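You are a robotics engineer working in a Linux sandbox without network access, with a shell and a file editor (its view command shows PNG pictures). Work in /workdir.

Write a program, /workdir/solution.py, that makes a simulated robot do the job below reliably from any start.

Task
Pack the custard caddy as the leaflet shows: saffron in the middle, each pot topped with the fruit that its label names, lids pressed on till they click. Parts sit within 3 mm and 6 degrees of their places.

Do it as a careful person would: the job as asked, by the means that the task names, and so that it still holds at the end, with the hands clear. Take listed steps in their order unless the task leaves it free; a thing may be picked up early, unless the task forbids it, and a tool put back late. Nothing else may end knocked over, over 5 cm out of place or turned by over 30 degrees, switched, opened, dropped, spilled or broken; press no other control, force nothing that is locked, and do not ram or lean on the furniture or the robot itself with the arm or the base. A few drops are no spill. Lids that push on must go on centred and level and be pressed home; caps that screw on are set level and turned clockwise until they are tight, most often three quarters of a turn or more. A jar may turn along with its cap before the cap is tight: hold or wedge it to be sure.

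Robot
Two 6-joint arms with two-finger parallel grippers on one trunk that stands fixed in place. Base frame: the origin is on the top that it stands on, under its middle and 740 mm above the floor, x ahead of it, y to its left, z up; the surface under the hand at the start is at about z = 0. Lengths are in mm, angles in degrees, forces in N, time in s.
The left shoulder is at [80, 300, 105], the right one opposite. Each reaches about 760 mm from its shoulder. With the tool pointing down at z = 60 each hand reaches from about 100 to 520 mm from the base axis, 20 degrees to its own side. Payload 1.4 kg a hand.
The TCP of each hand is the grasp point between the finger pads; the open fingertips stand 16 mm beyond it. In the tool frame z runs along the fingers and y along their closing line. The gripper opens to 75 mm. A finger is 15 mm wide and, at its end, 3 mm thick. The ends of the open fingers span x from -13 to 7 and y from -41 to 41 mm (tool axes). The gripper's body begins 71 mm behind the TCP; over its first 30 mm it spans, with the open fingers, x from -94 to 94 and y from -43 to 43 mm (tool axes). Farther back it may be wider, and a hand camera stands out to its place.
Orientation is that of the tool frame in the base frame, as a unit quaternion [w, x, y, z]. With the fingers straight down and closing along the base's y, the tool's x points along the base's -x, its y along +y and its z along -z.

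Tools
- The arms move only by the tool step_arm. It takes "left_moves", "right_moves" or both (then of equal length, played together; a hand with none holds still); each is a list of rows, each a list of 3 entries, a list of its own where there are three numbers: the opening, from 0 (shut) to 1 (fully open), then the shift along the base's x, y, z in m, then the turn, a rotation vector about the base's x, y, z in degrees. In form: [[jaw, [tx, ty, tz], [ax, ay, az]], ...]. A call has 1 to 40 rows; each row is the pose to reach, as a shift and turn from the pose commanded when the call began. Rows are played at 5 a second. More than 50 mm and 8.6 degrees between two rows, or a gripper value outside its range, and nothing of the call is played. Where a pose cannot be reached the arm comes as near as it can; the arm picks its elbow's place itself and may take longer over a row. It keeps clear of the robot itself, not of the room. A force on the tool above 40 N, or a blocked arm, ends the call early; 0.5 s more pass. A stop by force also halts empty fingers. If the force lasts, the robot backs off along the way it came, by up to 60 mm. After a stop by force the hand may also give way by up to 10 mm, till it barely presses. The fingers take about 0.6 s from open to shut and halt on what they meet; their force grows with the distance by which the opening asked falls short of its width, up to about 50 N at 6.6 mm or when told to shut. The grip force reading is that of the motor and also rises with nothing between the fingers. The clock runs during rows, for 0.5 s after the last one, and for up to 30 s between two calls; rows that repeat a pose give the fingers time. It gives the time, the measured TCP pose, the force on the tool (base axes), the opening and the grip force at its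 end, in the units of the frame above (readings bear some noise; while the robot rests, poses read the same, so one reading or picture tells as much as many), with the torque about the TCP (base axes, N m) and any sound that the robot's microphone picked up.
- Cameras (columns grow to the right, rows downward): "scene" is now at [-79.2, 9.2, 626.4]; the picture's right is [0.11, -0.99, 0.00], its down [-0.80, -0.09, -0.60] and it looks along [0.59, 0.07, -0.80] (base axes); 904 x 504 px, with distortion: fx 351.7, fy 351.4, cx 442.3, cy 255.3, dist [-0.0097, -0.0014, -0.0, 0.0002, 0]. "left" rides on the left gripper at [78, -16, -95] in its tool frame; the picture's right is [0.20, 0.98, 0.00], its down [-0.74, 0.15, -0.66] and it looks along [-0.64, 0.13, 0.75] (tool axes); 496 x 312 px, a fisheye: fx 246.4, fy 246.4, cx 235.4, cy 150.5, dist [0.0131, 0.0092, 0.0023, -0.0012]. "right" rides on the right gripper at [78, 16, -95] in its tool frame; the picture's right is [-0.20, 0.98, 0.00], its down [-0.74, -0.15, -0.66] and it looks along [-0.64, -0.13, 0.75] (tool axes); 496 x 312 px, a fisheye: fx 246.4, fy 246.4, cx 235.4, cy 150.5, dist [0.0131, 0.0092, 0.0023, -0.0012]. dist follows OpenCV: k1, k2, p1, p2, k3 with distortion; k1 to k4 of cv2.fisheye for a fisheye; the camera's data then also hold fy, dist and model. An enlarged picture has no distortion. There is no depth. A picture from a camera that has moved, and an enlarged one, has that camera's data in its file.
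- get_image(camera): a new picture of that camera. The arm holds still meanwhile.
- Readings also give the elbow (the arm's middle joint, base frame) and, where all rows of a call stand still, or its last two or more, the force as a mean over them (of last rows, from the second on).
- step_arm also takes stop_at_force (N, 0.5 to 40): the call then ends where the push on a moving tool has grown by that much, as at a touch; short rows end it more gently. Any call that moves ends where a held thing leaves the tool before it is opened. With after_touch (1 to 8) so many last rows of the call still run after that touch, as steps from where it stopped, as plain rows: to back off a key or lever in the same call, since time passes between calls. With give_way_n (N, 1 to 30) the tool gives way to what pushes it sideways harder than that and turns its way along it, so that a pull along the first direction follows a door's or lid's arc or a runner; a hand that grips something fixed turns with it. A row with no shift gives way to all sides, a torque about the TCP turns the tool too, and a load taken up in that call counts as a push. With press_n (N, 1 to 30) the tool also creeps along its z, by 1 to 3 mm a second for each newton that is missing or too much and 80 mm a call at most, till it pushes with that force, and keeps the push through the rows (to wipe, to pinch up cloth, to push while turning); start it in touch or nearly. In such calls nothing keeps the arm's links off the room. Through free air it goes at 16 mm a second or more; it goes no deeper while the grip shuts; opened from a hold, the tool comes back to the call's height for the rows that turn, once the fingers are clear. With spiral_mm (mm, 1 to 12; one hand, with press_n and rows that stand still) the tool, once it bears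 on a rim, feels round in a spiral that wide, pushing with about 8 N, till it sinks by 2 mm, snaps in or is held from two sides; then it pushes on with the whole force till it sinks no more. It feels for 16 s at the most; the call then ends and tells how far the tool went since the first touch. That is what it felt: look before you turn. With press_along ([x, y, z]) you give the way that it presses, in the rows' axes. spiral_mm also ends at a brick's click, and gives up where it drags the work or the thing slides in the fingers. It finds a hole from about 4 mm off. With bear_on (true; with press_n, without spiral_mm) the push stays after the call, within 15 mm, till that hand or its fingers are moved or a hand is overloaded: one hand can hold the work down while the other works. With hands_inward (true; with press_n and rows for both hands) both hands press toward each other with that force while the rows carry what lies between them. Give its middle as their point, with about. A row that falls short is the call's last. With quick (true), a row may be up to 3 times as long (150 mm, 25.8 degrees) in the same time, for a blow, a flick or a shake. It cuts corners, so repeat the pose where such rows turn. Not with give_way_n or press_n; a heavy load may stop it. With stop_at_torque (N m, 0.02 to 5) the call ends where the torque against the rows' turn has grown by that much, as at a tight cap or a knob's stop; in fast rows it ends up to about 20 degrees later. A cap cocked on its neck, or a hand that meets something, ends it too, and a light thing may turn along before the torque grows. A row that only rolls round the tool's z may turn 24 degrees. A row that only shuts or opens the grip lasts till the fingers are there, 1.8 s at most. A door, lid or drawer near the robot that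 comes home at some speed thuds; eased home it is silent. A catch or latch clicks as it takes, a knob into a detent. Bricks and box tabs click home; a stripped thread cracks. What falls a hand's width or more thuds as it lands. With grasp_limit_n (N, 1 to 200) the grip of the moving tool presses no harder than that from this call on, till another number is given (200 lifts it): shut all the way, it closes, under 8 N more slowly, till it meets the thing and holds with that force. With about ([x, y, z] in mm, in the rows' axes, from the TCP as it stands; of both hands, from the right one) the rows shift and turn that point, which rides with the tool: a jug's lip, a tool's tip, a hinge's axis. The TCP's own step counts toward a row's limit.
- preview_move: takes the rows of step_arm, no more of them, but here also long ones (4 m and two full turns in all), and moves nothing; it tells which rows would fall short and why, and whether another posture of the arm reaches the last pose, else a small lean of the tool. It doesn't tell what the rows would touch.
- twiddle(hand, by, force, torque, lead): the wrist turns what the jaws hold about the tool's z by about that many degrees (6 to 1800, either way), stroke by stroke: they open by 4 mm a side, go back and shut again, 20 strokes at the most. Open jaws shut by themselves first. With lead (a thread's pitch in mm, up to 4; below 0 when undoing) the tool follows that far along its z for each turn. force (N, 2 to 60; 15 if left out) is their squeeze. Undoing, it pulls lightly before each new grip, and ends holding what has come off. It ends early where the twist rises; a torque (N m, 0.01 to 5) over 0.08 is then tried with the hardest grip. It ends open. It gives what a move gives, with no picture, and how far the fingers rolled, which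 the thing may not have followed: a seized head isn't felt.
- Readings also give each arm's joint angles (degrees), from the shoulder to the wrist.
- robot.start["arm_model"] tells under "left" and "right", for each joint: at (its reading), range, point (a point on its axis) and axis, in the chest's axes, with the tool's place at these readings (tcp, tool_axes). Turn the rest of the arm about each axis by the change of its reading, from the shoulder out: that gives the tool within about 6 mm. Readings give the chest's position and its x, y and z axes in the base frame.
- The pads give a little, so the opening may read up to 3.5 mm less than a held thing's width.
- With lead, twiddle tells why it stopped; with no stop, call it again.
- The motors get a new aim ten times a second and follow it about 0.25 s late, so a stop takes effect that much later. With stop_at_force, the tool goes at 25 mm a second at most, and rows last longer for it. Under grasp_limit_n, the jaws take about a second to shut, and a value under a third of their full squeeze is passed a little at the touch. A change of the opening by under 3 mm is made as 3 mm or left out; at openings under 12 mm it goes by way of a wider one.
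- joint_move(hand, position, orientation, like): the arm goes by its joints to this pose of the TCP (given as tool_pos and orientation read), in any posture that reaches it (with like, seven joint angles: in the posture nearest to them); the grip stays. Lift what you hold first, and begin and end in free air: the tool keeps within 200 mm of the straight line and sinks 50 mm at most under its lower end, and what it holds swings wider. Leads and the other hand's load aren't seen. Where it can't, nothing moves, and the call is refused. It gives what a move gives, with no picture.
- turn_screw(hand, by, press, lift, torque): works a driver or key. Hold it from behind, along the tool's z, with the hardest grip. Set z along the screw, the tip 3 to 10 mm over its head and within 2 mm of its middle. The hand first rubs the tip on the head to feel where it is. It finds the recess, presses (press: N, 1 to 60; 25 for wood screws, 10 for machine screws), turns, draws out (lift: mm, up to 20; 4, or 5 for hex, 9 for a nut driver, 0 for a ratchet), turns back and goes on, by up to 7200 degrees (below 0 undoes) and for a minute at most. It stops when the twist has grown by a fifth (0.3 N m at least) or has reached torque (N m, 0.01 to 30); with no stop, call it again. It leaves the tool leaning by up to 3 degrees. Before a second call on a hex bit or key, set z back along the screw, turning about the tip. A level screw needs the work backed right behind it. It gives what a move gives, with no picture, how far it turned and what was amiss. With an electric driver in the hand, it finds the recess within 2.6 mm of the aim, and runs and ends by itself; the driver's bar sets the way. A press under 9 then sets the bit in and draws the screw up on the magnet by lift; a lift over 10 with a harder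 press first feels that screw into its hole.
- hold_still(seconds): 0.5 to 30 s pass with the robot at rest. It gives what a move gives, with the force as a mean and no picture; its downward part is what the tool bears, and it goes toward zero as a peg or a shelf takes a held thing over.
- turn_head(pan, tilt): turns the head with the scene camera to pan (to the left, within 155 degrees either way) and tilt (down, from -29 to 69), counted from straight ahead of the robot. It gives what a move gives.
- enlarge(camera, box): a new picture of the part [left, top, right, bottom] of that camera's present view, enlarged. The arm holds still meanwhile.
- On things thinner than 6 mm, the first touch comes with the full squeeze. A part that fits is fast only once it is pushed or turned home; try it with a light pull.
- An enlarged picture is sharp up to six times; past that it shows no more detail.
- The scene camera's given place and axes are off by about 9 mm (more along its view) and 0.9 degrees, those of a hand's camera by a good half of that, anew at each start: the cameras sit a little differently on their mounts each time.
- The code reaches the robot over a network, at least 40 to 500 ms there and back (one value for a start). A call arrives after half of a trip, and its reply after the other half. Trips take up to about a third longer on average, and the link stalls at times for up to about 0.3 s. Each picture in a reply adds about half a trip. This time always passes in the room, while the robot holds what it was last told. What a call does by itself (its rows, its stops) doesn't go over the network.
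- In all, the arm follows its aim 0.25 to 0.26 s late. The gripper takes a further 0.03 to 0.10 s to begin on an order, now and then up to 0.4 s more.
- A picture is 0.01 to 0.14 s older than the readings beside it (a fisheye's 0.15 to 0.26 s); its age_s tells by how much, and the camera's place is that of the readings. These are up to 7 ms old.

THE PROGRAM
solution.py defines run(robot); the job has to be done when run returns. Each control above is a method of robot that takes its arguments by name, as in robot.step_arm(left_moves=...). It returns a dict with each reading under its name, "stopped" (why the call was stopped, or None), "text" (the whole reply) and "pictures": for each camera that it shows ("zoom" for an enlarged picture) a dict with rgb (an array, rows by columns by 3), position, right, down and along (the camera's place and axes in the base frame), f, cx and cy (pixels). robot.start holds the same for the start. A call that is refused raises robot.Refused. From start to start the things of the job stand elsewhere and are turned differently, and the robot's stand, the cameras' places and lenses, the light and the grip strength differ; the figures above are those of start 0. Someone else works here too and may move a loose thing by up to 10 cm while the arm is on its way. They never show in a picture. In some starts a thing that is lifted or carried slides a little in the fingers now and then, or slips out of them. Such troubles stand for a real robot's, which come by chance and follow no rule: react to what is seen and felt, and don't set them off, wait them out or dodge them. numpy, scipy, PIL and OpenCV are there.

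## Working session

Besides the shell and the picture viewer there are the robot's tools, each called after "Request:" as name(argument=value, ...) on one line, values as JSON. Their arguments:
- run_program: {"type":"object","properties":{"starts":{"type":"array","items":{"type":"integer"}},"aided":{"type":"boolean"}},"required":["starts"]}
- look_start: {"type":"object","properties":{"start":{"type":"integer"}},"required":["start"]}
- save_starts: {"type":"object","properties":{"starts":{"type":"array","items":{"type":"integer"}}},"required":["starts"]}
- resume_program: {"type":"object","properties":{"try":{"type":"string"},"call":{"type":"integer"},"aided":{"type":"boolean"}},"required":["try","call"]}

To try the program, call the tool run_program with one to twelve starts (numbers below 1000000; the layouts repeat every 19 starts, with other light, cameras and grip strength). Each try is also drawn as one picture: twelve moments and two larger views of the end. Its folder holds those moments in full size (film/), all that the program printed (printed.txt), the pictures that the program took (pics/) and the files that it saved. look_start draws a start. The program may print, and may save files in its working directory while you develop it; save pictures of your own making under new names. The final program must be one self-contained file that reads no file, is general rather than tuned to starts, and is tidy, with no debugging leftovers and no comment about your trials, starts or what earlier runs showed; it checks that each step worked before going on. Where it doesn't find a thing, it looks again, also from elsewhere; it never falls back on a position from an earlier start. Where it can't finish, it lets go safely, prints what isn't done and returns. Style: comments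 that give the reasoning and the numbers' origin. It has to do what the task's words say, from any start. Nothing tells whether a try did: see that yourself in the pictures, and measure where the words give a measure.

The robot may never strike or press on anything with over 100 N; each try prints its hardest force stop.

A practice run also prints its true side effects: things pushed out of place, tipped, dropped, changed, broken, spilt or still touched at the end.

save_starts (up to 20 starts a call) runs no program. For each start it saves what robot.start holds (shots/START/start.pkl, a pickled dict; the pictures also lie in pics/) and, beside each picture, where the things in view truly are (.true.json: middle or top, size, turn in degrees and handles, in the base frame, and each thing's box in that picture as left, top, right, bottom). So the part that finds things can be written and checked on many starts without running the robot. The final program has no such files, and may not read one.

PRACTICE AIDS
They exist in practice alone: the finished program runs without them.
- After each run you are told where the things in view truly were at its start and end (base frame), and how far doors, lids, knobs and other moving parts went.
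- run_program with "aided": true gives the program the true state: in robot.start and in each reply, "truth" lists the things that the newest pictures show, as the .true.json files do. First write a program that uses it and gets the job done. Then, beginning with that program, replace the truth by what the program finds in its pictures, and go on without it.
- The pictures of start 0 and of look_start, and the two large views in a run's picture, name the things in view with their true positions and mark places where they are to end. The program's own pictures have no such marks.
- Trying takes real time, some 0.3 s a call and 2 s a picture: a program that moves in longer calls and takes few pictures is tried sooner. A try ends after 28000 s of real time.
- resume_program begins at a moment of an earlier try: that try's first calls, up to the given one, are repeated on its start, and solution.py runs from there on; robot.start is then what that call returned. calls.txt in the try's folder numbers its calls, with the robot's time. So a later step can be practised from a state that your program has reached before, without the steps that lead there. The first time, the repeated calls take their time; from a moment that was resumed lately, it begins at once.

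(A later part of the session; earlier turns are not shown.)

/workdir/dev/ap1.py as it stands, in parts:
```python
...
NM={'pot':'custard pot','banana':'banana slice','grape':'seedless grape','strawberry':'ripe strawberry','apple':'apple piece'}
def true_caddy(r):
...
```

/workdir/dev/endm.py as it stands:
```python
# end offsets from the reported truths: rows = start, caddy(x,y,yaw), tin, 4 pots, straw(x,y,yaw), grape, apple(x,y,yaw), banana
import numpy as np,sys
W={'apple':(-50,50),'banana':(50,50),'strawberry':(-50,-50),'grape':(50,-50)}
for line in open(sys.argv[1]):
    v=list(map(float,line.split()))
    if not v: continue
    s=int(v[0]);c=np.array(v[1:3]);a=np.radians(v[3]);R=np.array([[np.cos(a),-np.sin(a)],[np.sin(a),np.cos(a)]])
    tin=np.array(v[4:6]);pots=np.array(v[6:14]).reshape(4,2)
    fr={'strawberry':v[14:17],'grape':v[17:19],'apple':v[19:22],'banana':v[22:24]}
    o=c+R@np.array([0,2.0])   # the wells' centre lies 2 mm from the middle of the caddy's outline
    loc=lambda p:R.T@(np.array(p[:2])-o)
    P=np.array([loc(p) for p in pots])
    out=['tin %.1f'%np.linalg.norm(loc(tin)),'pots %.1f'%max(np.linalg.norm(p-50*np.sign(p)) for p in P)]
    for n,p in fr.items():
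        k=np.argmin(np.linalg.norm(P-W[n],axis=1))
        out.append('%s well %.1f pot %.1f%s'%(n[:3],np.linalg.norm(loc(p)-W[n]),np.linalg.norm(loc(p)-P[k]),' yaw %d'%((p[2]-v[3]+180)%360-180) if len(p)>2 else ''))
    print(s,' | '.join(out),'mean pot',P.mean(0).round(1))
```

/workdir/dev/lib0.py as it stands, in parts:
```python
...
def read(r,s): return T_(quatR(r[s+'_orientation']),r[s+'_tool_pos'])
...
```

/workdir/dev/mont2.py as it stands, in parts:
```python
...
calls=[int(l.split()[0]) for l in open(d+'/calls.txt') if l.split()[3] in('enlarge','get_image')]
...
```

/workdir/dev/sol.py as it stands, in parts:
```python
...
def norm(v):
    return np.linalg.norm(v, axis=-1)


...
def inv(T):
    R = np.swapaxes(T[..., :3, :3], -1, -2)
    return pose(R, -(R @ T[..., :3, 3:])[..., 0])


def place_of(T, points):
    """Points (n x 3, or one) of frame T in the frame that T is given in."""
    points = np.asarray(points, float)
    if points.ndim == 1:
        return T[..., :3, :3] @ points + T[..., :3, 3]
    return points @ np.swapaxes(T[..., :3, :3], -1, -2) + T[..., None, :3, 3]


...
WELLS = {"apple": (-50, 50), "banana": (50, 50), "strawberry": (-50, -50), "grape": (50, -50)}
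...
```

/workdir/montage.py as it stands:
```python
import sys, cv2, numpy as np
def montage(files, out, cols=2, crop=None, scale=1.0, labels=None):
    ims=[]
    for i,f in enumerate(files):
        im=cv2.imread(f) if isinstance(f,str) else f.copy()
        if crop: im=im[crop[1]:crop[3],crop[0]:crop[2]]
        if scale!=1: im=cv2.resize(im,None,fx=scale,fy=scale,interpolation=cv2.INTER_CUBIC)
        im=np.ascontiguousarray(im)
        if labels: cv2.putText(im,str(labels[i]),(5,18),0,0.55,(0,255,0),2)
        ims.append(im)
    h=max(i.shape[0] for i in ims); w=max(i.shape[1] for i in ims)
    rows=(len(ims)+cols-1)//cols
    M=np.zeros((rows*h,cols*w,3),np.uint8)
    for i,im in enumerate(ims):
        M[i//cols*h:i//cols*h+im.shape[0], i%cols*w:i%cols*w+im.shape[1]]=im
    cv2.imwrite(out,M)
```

```bash
cd /workdir && cat src/70_survey.py
```

```text
# ---------------------------------------------------------------------------
# Finding everything with the scene camera. Its enlarged pictures are redrawn as
# one view straight down from the same eye, in which the table has one scale.
# ---------------------------------------------------------------------------

# The stretch of table that the arms can reach, and a little more (far left and near right).
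TABLE = np.array([[640.0, 700, 0], [90, -700, 0]])
MAP_SCALE = 1.5
LOOKING_DOWN = np.stack([-Y, -X, -UP], 1)


def top_view(views):
    eye = views[0].eye
    cx, cy = MAP_SCALE * (TABLE[0] - eye)[1::-1]
    size = tuple(int(v) for v in MAP_SCALE * (TABLE[0] - TABLE[1])[1::-1])
    top = View({"rgb": np.zeros((size[1], size[0], 3), np.uint8), "f": MAP_SCALE * eye[2], "cx": cx, "cy": cy},
               pose(LOOKING_DOWN, eye))
    top.hidden[:] = 1
    for view in views:
        warp = top.projection @ np.linalg.inv(view.projection)
        cv2.warpPerspective(view.rgb, warp, size, top.rgb, borderMode=cv2.BORDER_TRANSPARENT)
        cv2.warpPerspective(view.hidden, warp, size, top.hidden, borderMode=cv2.BORDER_TRANSPARENT)
    return top


def disc(radius):
    return cv2.getStructuringElement(cv2.MORPH_ELLIPSE, (2 * int(radius) + 1,) * 2)


def coloured(view):
    """Deep shadows can be as yellow as 0.2; the apple's flesh in full light has only 0.17."""
    light, red, yellow = cv2.split(view.against_table)
    mask = (red > 0.17) | (yellow > np.clip(0.15 - 0.25 * light, 0.11, 0.25))
    return (mask & (view.hidden == 0)).astype(np.uint8)


def custard_map(view):
    light, red, yellow = cv2.split(view.against_table)
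    return 0.6 * ((yellow > 0.35) & (red < 0.5)).astype(np.float32)


def lid_map(view):
    """The lids are bluer than what lies around them, by about 0.1."""
    blue = -view.against_table[..., 1:].sum(2)
    around = np.clip(128 + 400 * blue, 0, 255).astype(np.uint8)
    around[cv2.dilate(coloured(view) | view.hidden, disc(4)) > 0] = 128
    return np.clip((blue - (cv2.medianBlur(around, 181) - np.float32(128)) / 400) / 0.06, -0.3, 1)


def caddy_guesses(view, gaps):
    """The four ways in which the caddy could fill the largest patch of colour with its gaps closed."""
    mask = cv2.medianBlur(cv2.morphologyEx(coloured(view), cv2.MORPH_CLOSE, disc(gaps * MAP_SCALE / 2)), 41)
    depth = cv2.distanceTransform(np.pad(mask, 1), cv2.DIST_L2, 5)[1:-1, 1:-1]
    # The patch's core is free of the smaller things that touch it in the picture.
    count, labels = cv2.connectedComponents((depth >= 0.55 * depth.max()).astype(np.uint8))
    pixels = np.argwhere(labels == labels.flat[np.argmax(depth)])[:, ::-1]
    centre, _, angle = cv2.minAreaRect(view.point_at_height(pixels, 0.7 * CADDY_TOP)[:, :2].astype(np.float32))
    return standing(*centre, 0, (angle + np.arange(4) * 90) * DEG)


def straight_edges(view, z, yaw_range):
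    """For each yaw: a frame, and maps of the edges along its y and along its x at height z.

    A map's cell [i, j] lies at (2 i, 2 j) mm in the frame.
    """
    grey = view.colours(1.5)[..., 0].copy()
    plain = 1 - cv2.dilate(coloured(view) | view.hidden, disc(5)).astype(np.float32)
    cells = np.stack(np.meshgrid(np.arange(0.0, 700, 2), np.arange(0.0, 1400, 2), 0.0, indexing="ij"), -1)[:, :, 0]
    for yaw in yaw_range:
        frame = standing(*TABLE.mean(0)[:2], z, yaw) @ pose(p=(-350, -700, 0))
        at = view.project(place_of(frame, cells)).astype(np.float32)
        level = cv2.remap(grey, at, None, cv2.INTER_LINEAR, borderMode=cv2.BORDER_REPLICATE)
        free = cv2.remap(plain, at, None, cv2.INTER_LINEAR)
        # Sharp lines count, soft shadows and grain don't: bends of the brightness, averaged along them.
        yield frame, *(free * np.tanh(abs(cv2.blur(cv2.Sobel(level, -1, *order, ksize=1), run)) / 0.04)
                       for order, run in (((0, 2), (7, 1)), ((2, 0), (1, 7))))


def find_leaflet(view, caddy):
    """The card's foot is the longest straight line behind the caddy."""
    best = (0.0, None)
    for frame, lines, _ in straight_edges(view, 0, np.arange(-14, 14.1, 0.7) * DEG):
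        lines = cv2.blur(lines, (int(Leaflet.solid.half[1]), 1), borderType=cv2.BORDER_CONSTANT)
        lines[:int(place_of(inv(frame), caddy[:3, 3])[0] + 110) // 2] = 0
        i, j = np.unravel_index(np.argmax(lines), lines.shape)
        if lines[i, j] > best[0]:
            best = lines[i, j], frame @ pose(rot_about(Y, Leaflet.lean), (2 * i, 2 * j, 0))
    return [Thing(Leaflet, best[1])] if best[0] > 0.4 else []


def find_boards(view):
    """The boards are as white as the table; their four sides are sought together."""
    long, short = (int(h) for h in Board.solid.half[:2])
    found = []
    for frame, along_y, along_x in straight_edges(view, 7, np.arange(-16, 16.1, 1) * DEG):
        along_y, along_x = cv2.dilate(along_y, np.ones((3, 1))), cv2.dilate(along_x, np.ones((1, 3)))
        along_y, along_x = cv2.blur(along_y, (long, 1)), cv2.blur(along_x, (1, short))
        total = sum(np.roll(along_y, k * short // 2, 0) + np.roll(along_x, k * long // 2, 1) for k in (-1, 1)) / 4
        for _ in range(2):
            i, j = np.unravel_index(np.argmax(total), total.shape)
            found.append((total[i, j], frame @ standing(2 * i, 2 * j, -7, 90 * DEG)))
            total[:, max(j - long, 0):j + long] = 0
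    boards = []
    for score, T in sorted(found, key=lambda f: -f[0]):
        if score > 0.3 and len(boards) < 2 and all(norm(b.middle - T[:3, 3]) > 240 for b in boards):
            boards.append(Thing(Board, T))
    return boards


def resting(part, R, spot):
    """Poses with these attitudes that have the part's middle over a spot and its lowest point on it."""
    lowest = (R[..., 2, :] @ part.hull.cloud.T).min(-1)
    return pose(R, spot - R @ part.solid.middle * [1, 1, 0] - lowest[..., None] * UP)


def lift_needed(part, T, supports):
    """How far a part must rise to lie on the table and the given upright things, not in or over them."""
    points = place_of(T, part.hull.cloud)
    floor = np.zeros(points.shape[:-1])
    for thing in supports:
        floor = np.maximum(floor, thing.pose[2, 3] + thing.shape.solid.top(thing.own(points)))
    return (floor - points[..., 2]).max(-1)


def laid_down(part, T, eye, supports):
    """The pose slid along the line of sight until the part rests on something."""
    sight = eye - place_of(T, part.solid.middle)
    for _ in range(3):
        T = shifted(T, sight / sight[2] * lift_needed(part, T, supports))
    return T


def resting_guesses(part, view, point, supports, rests):
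    """Poses that put a part on the line of sight to a point; at a board's edge it may lean."""
    middle, leans = view.point_at_height(view.project(point), part.solid.middle[2] + 5), [np.eye(3)]
    for thing in [] if part.rolls else supports:
        local = thing.own(middle) - thing.shape.solid.middle
        beyond = abs(local[:2]) - thing.shape.solid.half[:2]
        # The edge bears the part somewhere between its middle and its rim.
        slant = np.arcsin(min(2 * thing.shape.solid.half[2] / (1.6 * part.solid.half[0]), 0.6))
        for k in np.flatnonzero((beyond > -12) & (beyond.max() < 2 * part.solid.half[0])):
            leans.append(rot(slant * np.sign(local[k]) * np.cross(UP, thing.pose[:3, k])))
    return np.array([laid_down(part, pose(lean @ R, middle - lean @ R @ part.solid.middle), view.eye, supports)
                     for lean in leans for R in rests])


def overlap(view, part, T, patch):
    """Intersection over union of a part's silhouette and a patch (a convex polygon of pixels)."""
    outline = cv2.convexHull(view.project(place_of(T, part.hull.cloud)).astype(np.float32))
    common = cv2.intersectConvexConvex(outline, patch)[0]
    return common / (cv2.contourArea(outline) + cv2.contourArea(patch) - common)


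def likeness(view, part, T):
    """How well the hues of the faces that show agree with the picture, from 0 to 1."""
    hull, faces = part.hull, part.hull.fair_sample
    sight = unit(place_of(inv(T), view.eye)[..., None, :] - hull.centres[faces])
    facing = np.maximum(np.sum(sight * hull.planes[faces, :3], -1), 0)
    points = place_of(T, 0.85 * hull.centres[faces] + 0.15 * part.solid.middle)
    seen = view.sample(view.against_table, points)[..., 1:]
    if part is LID:
        # The clear dome makes the caddy pale and the table a little blue.
        agreement = np.where(view.sample(view.screened, points), np.exp(-0.5 * (norm(seen) / 0.2) ** 2),
                             np.clip(0.5 - seen.sum(-1) / 0.1, 0, 1))
    else:
        # The light makes a hue paler or deeper, that of the shiny tin most of all.
        hue, gloss = hull.colours[faces, 1:], 2.0 if part is TIN else 1.4
        depth = np.clip(np.sum(seen * unit(hue), -1), norm(hue) / gloss, norm(hue) * gloss)
        agreement = np.exp(-0.5 * (norm(seen - depth[..., None] * unit(hue)) / part.hue_spread) ** 2)
    weights = facing * view.shows(points)
    return np.sum(weights * agreement, -1) / np.maximum(weights.sum(-1), 0.5 * facing.sum(-1))


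def find_large(part, count, view, evidence, supports):
    """Pots or lids: fitted at the peaks of a map, each hiding what it explains from the next.

    They are sought upright first, and only if some are missing in any attitude.
    """
    found, small = [], dict(dsize=None, fx=1 / 3, fy=1 / 3, interpolation=cv2.INTER_AREA)
    for rests, spots in ((part.rests[:1], 6), (part.rests[1:], 2)):
        left = evidence.copy()
        for _ in range(count + 6):
            smooth = cv2.GaussianBlur(cv2.resize(left * (view.hidden == 0), **small), (0, 0), 5 * MAP_SCALE)
            if len(found) == count or smooth.max() < 0.4:
                break
            peak = 3 * np.array(np.unravel_index(np.argmax(smooth), smooth.shape)[::-1]) + 1
            cv2.circle(left, peak.tolist(), int(18 * MAP_SCALE), 0, -1)
            guesses = resting_guesses(part, view, view.point_at_height(peak, 0), supports, rests)
            best = fit(part, shifted(guesses[:, None], ring(7, 0, spots)), view,
                       lambda T: part.lying_leeway(T, 5, 7))
            if best.score > 0.47 and best.shown > 0.5:
                found.append(Thing(part, laid_down(part, best.pose, view.eye, supports)))
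                view.hide(found[-1].outline, 1.5)
    return found


def find_small(parts, view, supports):
    """Each patch of colour is tried as each part; the best matches are handed out first."""
    mask = cv2.morphologyEx(coloured(view), cv2.MORPH_OPEN, disc(4 * MAP_SCALE))
    patches = [cv2.convexHull(c).astype(np.float32)
               for c in cv2.findContours(mask, cv2.RETR_EXTERNAL, cv2.CHAIN_APPROX_SIMPLE)[0]]
    matches = []
    for k, patch in enumerate(patches):
        moments = cv2.moments(patch)
        point = view.point_at_height(np.array([moments["m10"], moments["m01"]]) / moments["m00"], 0)
        for part in parts:
            def worth(T):
                return overlap(view, part, T, patch) * likeness(view, part, T)
            guesses = sorted(resting_guesses(part, view, point, supports, part.rests), key=worth)[-5:]
            if worth(guesses[-1]) > 0.1:
                fits = [fit(part, T, view, part.lying_leeway(T, 3, 10)) for T in guesses]
                matches += [(f.score * worth(f.pose), k, part, f.pose) for f in fits]
    found, used = [], set()
    for value, k, part, T in sorted(matches, key=lambda m: -m[0]):
        if value > 0.1 and not {k, part} & used:
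            used |= {k, part}
            found.append(Thing(part, laid_down(part, T, view.eye, supports)))
    return found


def merit(view, part, found):
    return found.score * np.sqrt(found.shown) * likeness(view, part, found.pose)


def hunt(part, view, place, radius, supports, count):
    """Fits of a part that may have fallen any way round near a place, the best first.

    The caddy is as colourful as the parts, so nothing there stands out. Instead random poses are
    lowered onto the supports, and the tenth of them whose hues agree best is fitted.
    """
    rng = np.random.default_rng(0)
    spread, lean, share = rng.random((3, 10 * count))
    outward, leaning = rot_about(UP, 360 * DEG * rng.random((2, 10 * count))) @ X
    # Half of the poses lean, by up to 45 degrees, and about a quarter start from the first rest.
    rests = part.rests[np.maximum((share * 1.25 - 0.25) * len(part.rests), 0).astype(int)]
    attitudes = rot_about(leaning, np.maximum(90 * lean - 45, 0) * DEG * (not part.rolls)) @ rests
    guesses = resting(part, attitudes, place + radius * np.sqrt(spread)[:, None] * outward)
    guesses = shifted(guesses, lift_needed(part, guesses, supports)[:, None] * UP)
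    guesses = guesses[np.argsort(-likeness(view, part, guesses))[:count]]
    fits = [fit(part, T, view, part.leeway(T, 5, 10)) for T in guesses]
    return sorted(fits, key=lambda found: -merit(view, part, found))


class Head:
    """The scene camera. The head is turned once and stays so, and so its calibration holds.

    The caddy stands flat on the table and shows its pose to a fraction of a millimetre. The
    frame used from then on is the one in which it first stood where this camera saw it.
    """

    def __init__(self, robot):
        robot.turn_head(pan=0, tilt=56)
        self.lens = Lens(robot, "scene")
        self.camera = camera_pose(robot.get_image(camera="scene")["pictures"]["scene"])
        self.calibrated = False

    def tiles(self):
        """Eight enlargements that cover the table at about 2 pixels a millimetre."""
        pixels = self.lens.pixels(self.camera, block(TABLE[1] + 60 * Y, TABLE[0] - 60 * Y + 40 * UP, 2000))
        low, high = np.maximum(pixels.min(0), 0), np.minimum(pixels.max(0), self.lens.size)
        step = (high - low) / (4, 2)
        return [self.lens.enlarge(low + step * k - 2, low + step * k + step + 2)
                for k in np.stack(grid(range(4), range(2)), 1)]

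    def overview(self, tiles):
        return top_view([View(tile, self.camera) for tile in tiles])

    def find_caddy(self, tiles, shape, earlier):
        """It is sought where it last stood, then by its colour, then so across the grey of lids."""
        view = self.overview(tiles)
        for guesses in earlier + [caddy_guesses(view, gaps) for gaps in (0, 60)]:
            found = fit(shape, guesses, view, freedom((6, 6, 4), (0.5, 0.5, 3)), tries=2)
            if found.score > 0.4:
                break
        else:
            raise Trouble("the caddy isn't in view")
        close = View(self.lens.picture(self.camera, place_of(found.pose, 1.1 * shape.solid.cloud)), self.camera)
        seen = fit(shape, found.pose, close, freedom(3, 0.7)).pose
        x, y, _ = close.point_at_height(close.project(seen[:3, 3]), 0)
        T = standing(x, y, 0, yaw_of(seen))
        if not self.calibrated:
            self.camera, self.calibrated = T @ inv(seen) @ self.camera, True
        return T
```

```bash
cd /workdir/dev && cat > bias.py <<'EOF'
# mean end offset of each fruit from its own pot and from its well, caddy axes, over aided runs
from ap1 import *
import glob
E={n:[] for n in WELLS};G={n:[] for n in WELLS};PM=[]
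for n in map(int,sys.argv[1:]):
  for d in sorted(glob.glob('/workdir/runs/%03d_start*'%n)):
    s=int(d.split('start')[1])
    try:
        r=rec(n,s);C=true_caddy(r)
    except Exception: continue
    last={}
    for name,kw,q in r['log']:
        t=q.get('truth') or []
        for x in t: last[x['name']]=x
        if sum(x['name']=='custard pot' for x in t)==4: pots=place_of(inv(C),np.array([x['centre'] for x in t if x['name']=='custard pot'],float))[:,:2]
    for nm,w in WELLS.items():
        p=place_of(inv(C),last[NM[nm]]['centre'])[:2];k=np.argmin(norm(pots-w))
        if norm(p-w)<5: E[nm].append(p-pots[k]);G[nm].append(p-w);PM.append(pots[k]-w)
for nm in E:
    e,g=np.array(E[nm]),np.array(G[nm])
    print(nm,len(e),'vs pot mean',e.mean(0).round(2),'sd',e.std(0).round(2),'max %.1f'%norm(e).max(),'| vs well mean',g.mean(0).round(2),'sd',g.std(0).round(2),'max %.1f'%norm(g).max())
print('pots',np.mean(PM,0).round(2),np.std(PM,0).round(2))
EOF
timeout 500 python3 bias.py 69 70 71 76
```

```text
apple 44 vs pot mean [-0.07  0.2 ] sd [0.9 1.1] max 2.2 | vs well mean [-0.22  0.27] sd [0.79 0.94] max 2.5
banana 43 vs pot mean [0.09 0.75] sd [0.93 0.82] max 3.6 | vs well mean [0.11 0.63] sd [0.85 0.73] max 3.3
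strawberry 44 vs pot mean [0.04 0.33] sd [0.98 0.83] max 2.2 | vs well mean [0.08 0.24] sd [0.88 0.77] max 2.3
grape 44 vs pot mean [0.04 0.03] sd [0.74 1.01] max 2.2 | vs well mean [ 0.13 -0.11] sd [0.74 0.88] max 2.2
pots [ 0.   -0.07] [0.39 0.4 ]
```

```bash
cd /workdir && head -5 runs/077_start404/calls.txt | cut -c1-300; for s in 401 403 404 405; do echo "== $s"; python3 - <<EOF
L=open('runs/077_start$s/calls.txt').read().splitlines()
# surveys = runs of >=8 scene enlargements
idx=[i for i,l in enumerate(L) if 'scene' in l]
st=[i for i in idx if i-1 not in idx]
print([L[i][:40] for i in st])
EOF
done; cat dev/mont2.py; cd dev; timeout 300 python3 bias.py 76
```

```text
1 1.7 s step_arm
2 4.4 s step_arm
3 6.1 s step_arm
4 8.8 s step_arm
5 10.1 s turn_head
== 401
[]
== 403
[]
== 404
[]
== 405
[]
# mont2.py RUN START lo hi [size] : the program's own pictures by call number
import sys,glob;sys.path.insert(0,'/workdir');import cv2,numpy as np
from montage import montage
d=f'/workdir/runs/{int(sys.argv[1]):03d}_start{sys.argv[2]}';lo,hi=int(sys.argv[3]),int(sys.argv[4]);sz=int(sys.argv[5]) if len(sys.argv)>5 else 200
calls=[int(l.split()[0]) for l in open(d+'/calls.txt') if l.split()[3] in('enlarge','get_image')]
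fs=[f for f in sorted(glob.glob(d+'/pics/*.png')) if not f.split('/')[-1].startswith('000')]
print(len(calls),len(fs))
ims=[]
for k,f in zip(calls,fs):
    if lo<=k<=hi:
        im=cv2.imread(f);im=np.clip(im*min(2.5,120/im.mean()),0,255).astype(np.uint8)
        ims.append(cv2.putText(cv2.resize(im,(sz,sz),interpolation=cv2.INTER_AREA),str(k),(3,14),0,.5,(255,255,0),1))
montage(ims,'/workdir/tmp/m0.png',min(len(ims),1800//sz));print(len(ims))
apple 10 vs pot mean [0.22 0.39] sd [0.91 1.17] max 2.2 | vs well mean [0.14 0.25] sd [0.6  0.88] max 1.7
banana 10 vs pot mean [0.1  0.51] sd [0.67 0.69] max 1.4 | vs well mean [0.1  0.47] sd [0.63 0.63] max 1.4
strawberry 10 vs pot mean [0.64 0.52] sd [0.62 0.79] max 2.0 | vs well mean [0.5  0.52] sd [0.65 0.66] max 1.6
grape 10 vs pot mean [-0.14  0.15] sd [0.57 0.97] max 2.0 | vs well mean [ 0.15 -0.06] sd [0.46 0.86] max 1.8
pots [ 0.02 -0.1 ] [0.43 0.4 ]
```

```bash
cd /workdir && for s in 401 403 404 405; do echo "== $s"; python3 - <<EOF
L=[l.split() for l in open('runs/077_start$s/calls.txt')]
run=0
for l in L:
    if l[3]=='enlarge': run+=1
    else:
        if run>=8: print('survey ends at call',l[0],l[1],end='; ')
        run=0
print()
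EOF
done
```

```text
== 401
survey ends at call 17 31.4; survey ends at call 76 164.2; 
== 403
survey ends at call 17 32.4; survey ends at call 395 772.9; 
== 404
survey ends at call 17 30.2; survey ends at call 235 400.1; 
== 405
survey ends at call 17 29.7; survey ends at call 73 140.0; survey ends at call 360 675.4; 
```

```bash
cd /workdir/dev && python3 mont2.py 77 404 205 224 300 && cp ../tmp/m0.png ../tmp/m404.png; python3 mont2.py 77 405 330 350 300 && cp ../tmp/m0.png ../tmp/m405.png; sed -n 205,226p ../runs/077_start404/calls.txt | tr '\n' ';'; echo;  sed -n 330,352p ../runs/077_start405/calls.txt | tr '\n' ';'
```

```text
191 191
4
235 235
5
205 347.1 s step_arm;206 349.4 s step_arm;207 353.0 s step_arm;208 353.1 s enlarge;209 353.5 s enlarge;210 356.8 s step_arm;211 360.3 s step_arm;212 364.8 s step_arm;213 365.0 s enlarge;214 367.9 s step_arm;215 368.1 s enlarge;216 370.2 s step_arm;217 371.5 s step_arm;218 372.8 s step_arm;219 374.7 s step_arm;220 376.0 s step_arm;221 377.4 s step_arm;222 378.7 s step_arm;223 381.2 s step_arm;224 385.5 s step_arm;225 389.6 s step_arm;226 389.8 s enlarge;
330 620.3 s step_arm;331 622.6 s step_arm;332 626.6 s step_arm;333 626.8 s enlarge;334 627.1 s enlarge;335 633.8 s step_arm;336 634.0 s enlarge;337 639.5 s step_arm;338 641.1 s step_arm;339 642.6 s step_arm;340 644.6 s step_arm;341 644.8 s enlarge;342 650.0 s step_arm;343 651.7 s step_arm;344 653.4 s step_arm;345 653.6 s enlarge;346 655.6 s step_arm;347 657.4 s step_arm;348 659.5 s step_arm;349 663.8 s step_arm;350 666.3 s step_arm;351 666.5 s enlarge;352 666.9 s enlarge;
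```

View /workdir/tmp/m404.png

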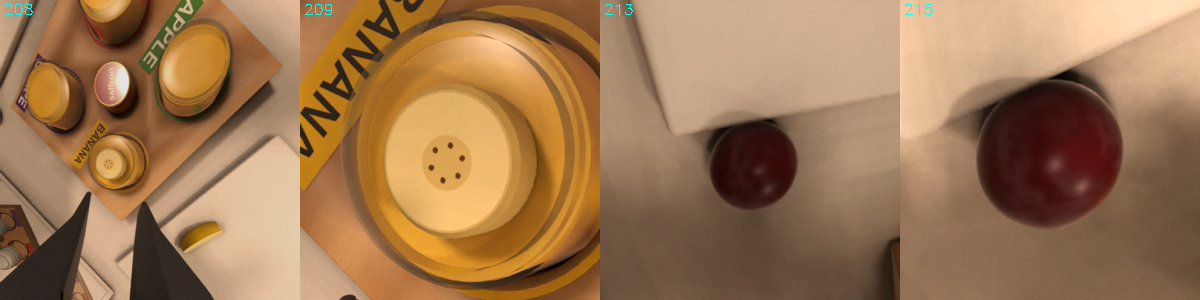

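View /workdir/tmp/m405.png

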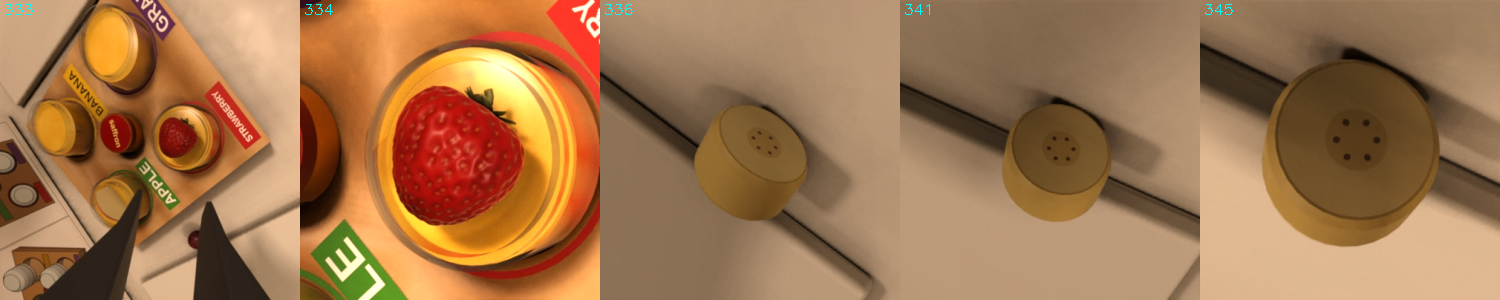

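```bash
cd /workdir && cp solution.py tmp/final_077.py
```

```text
(no output)
```

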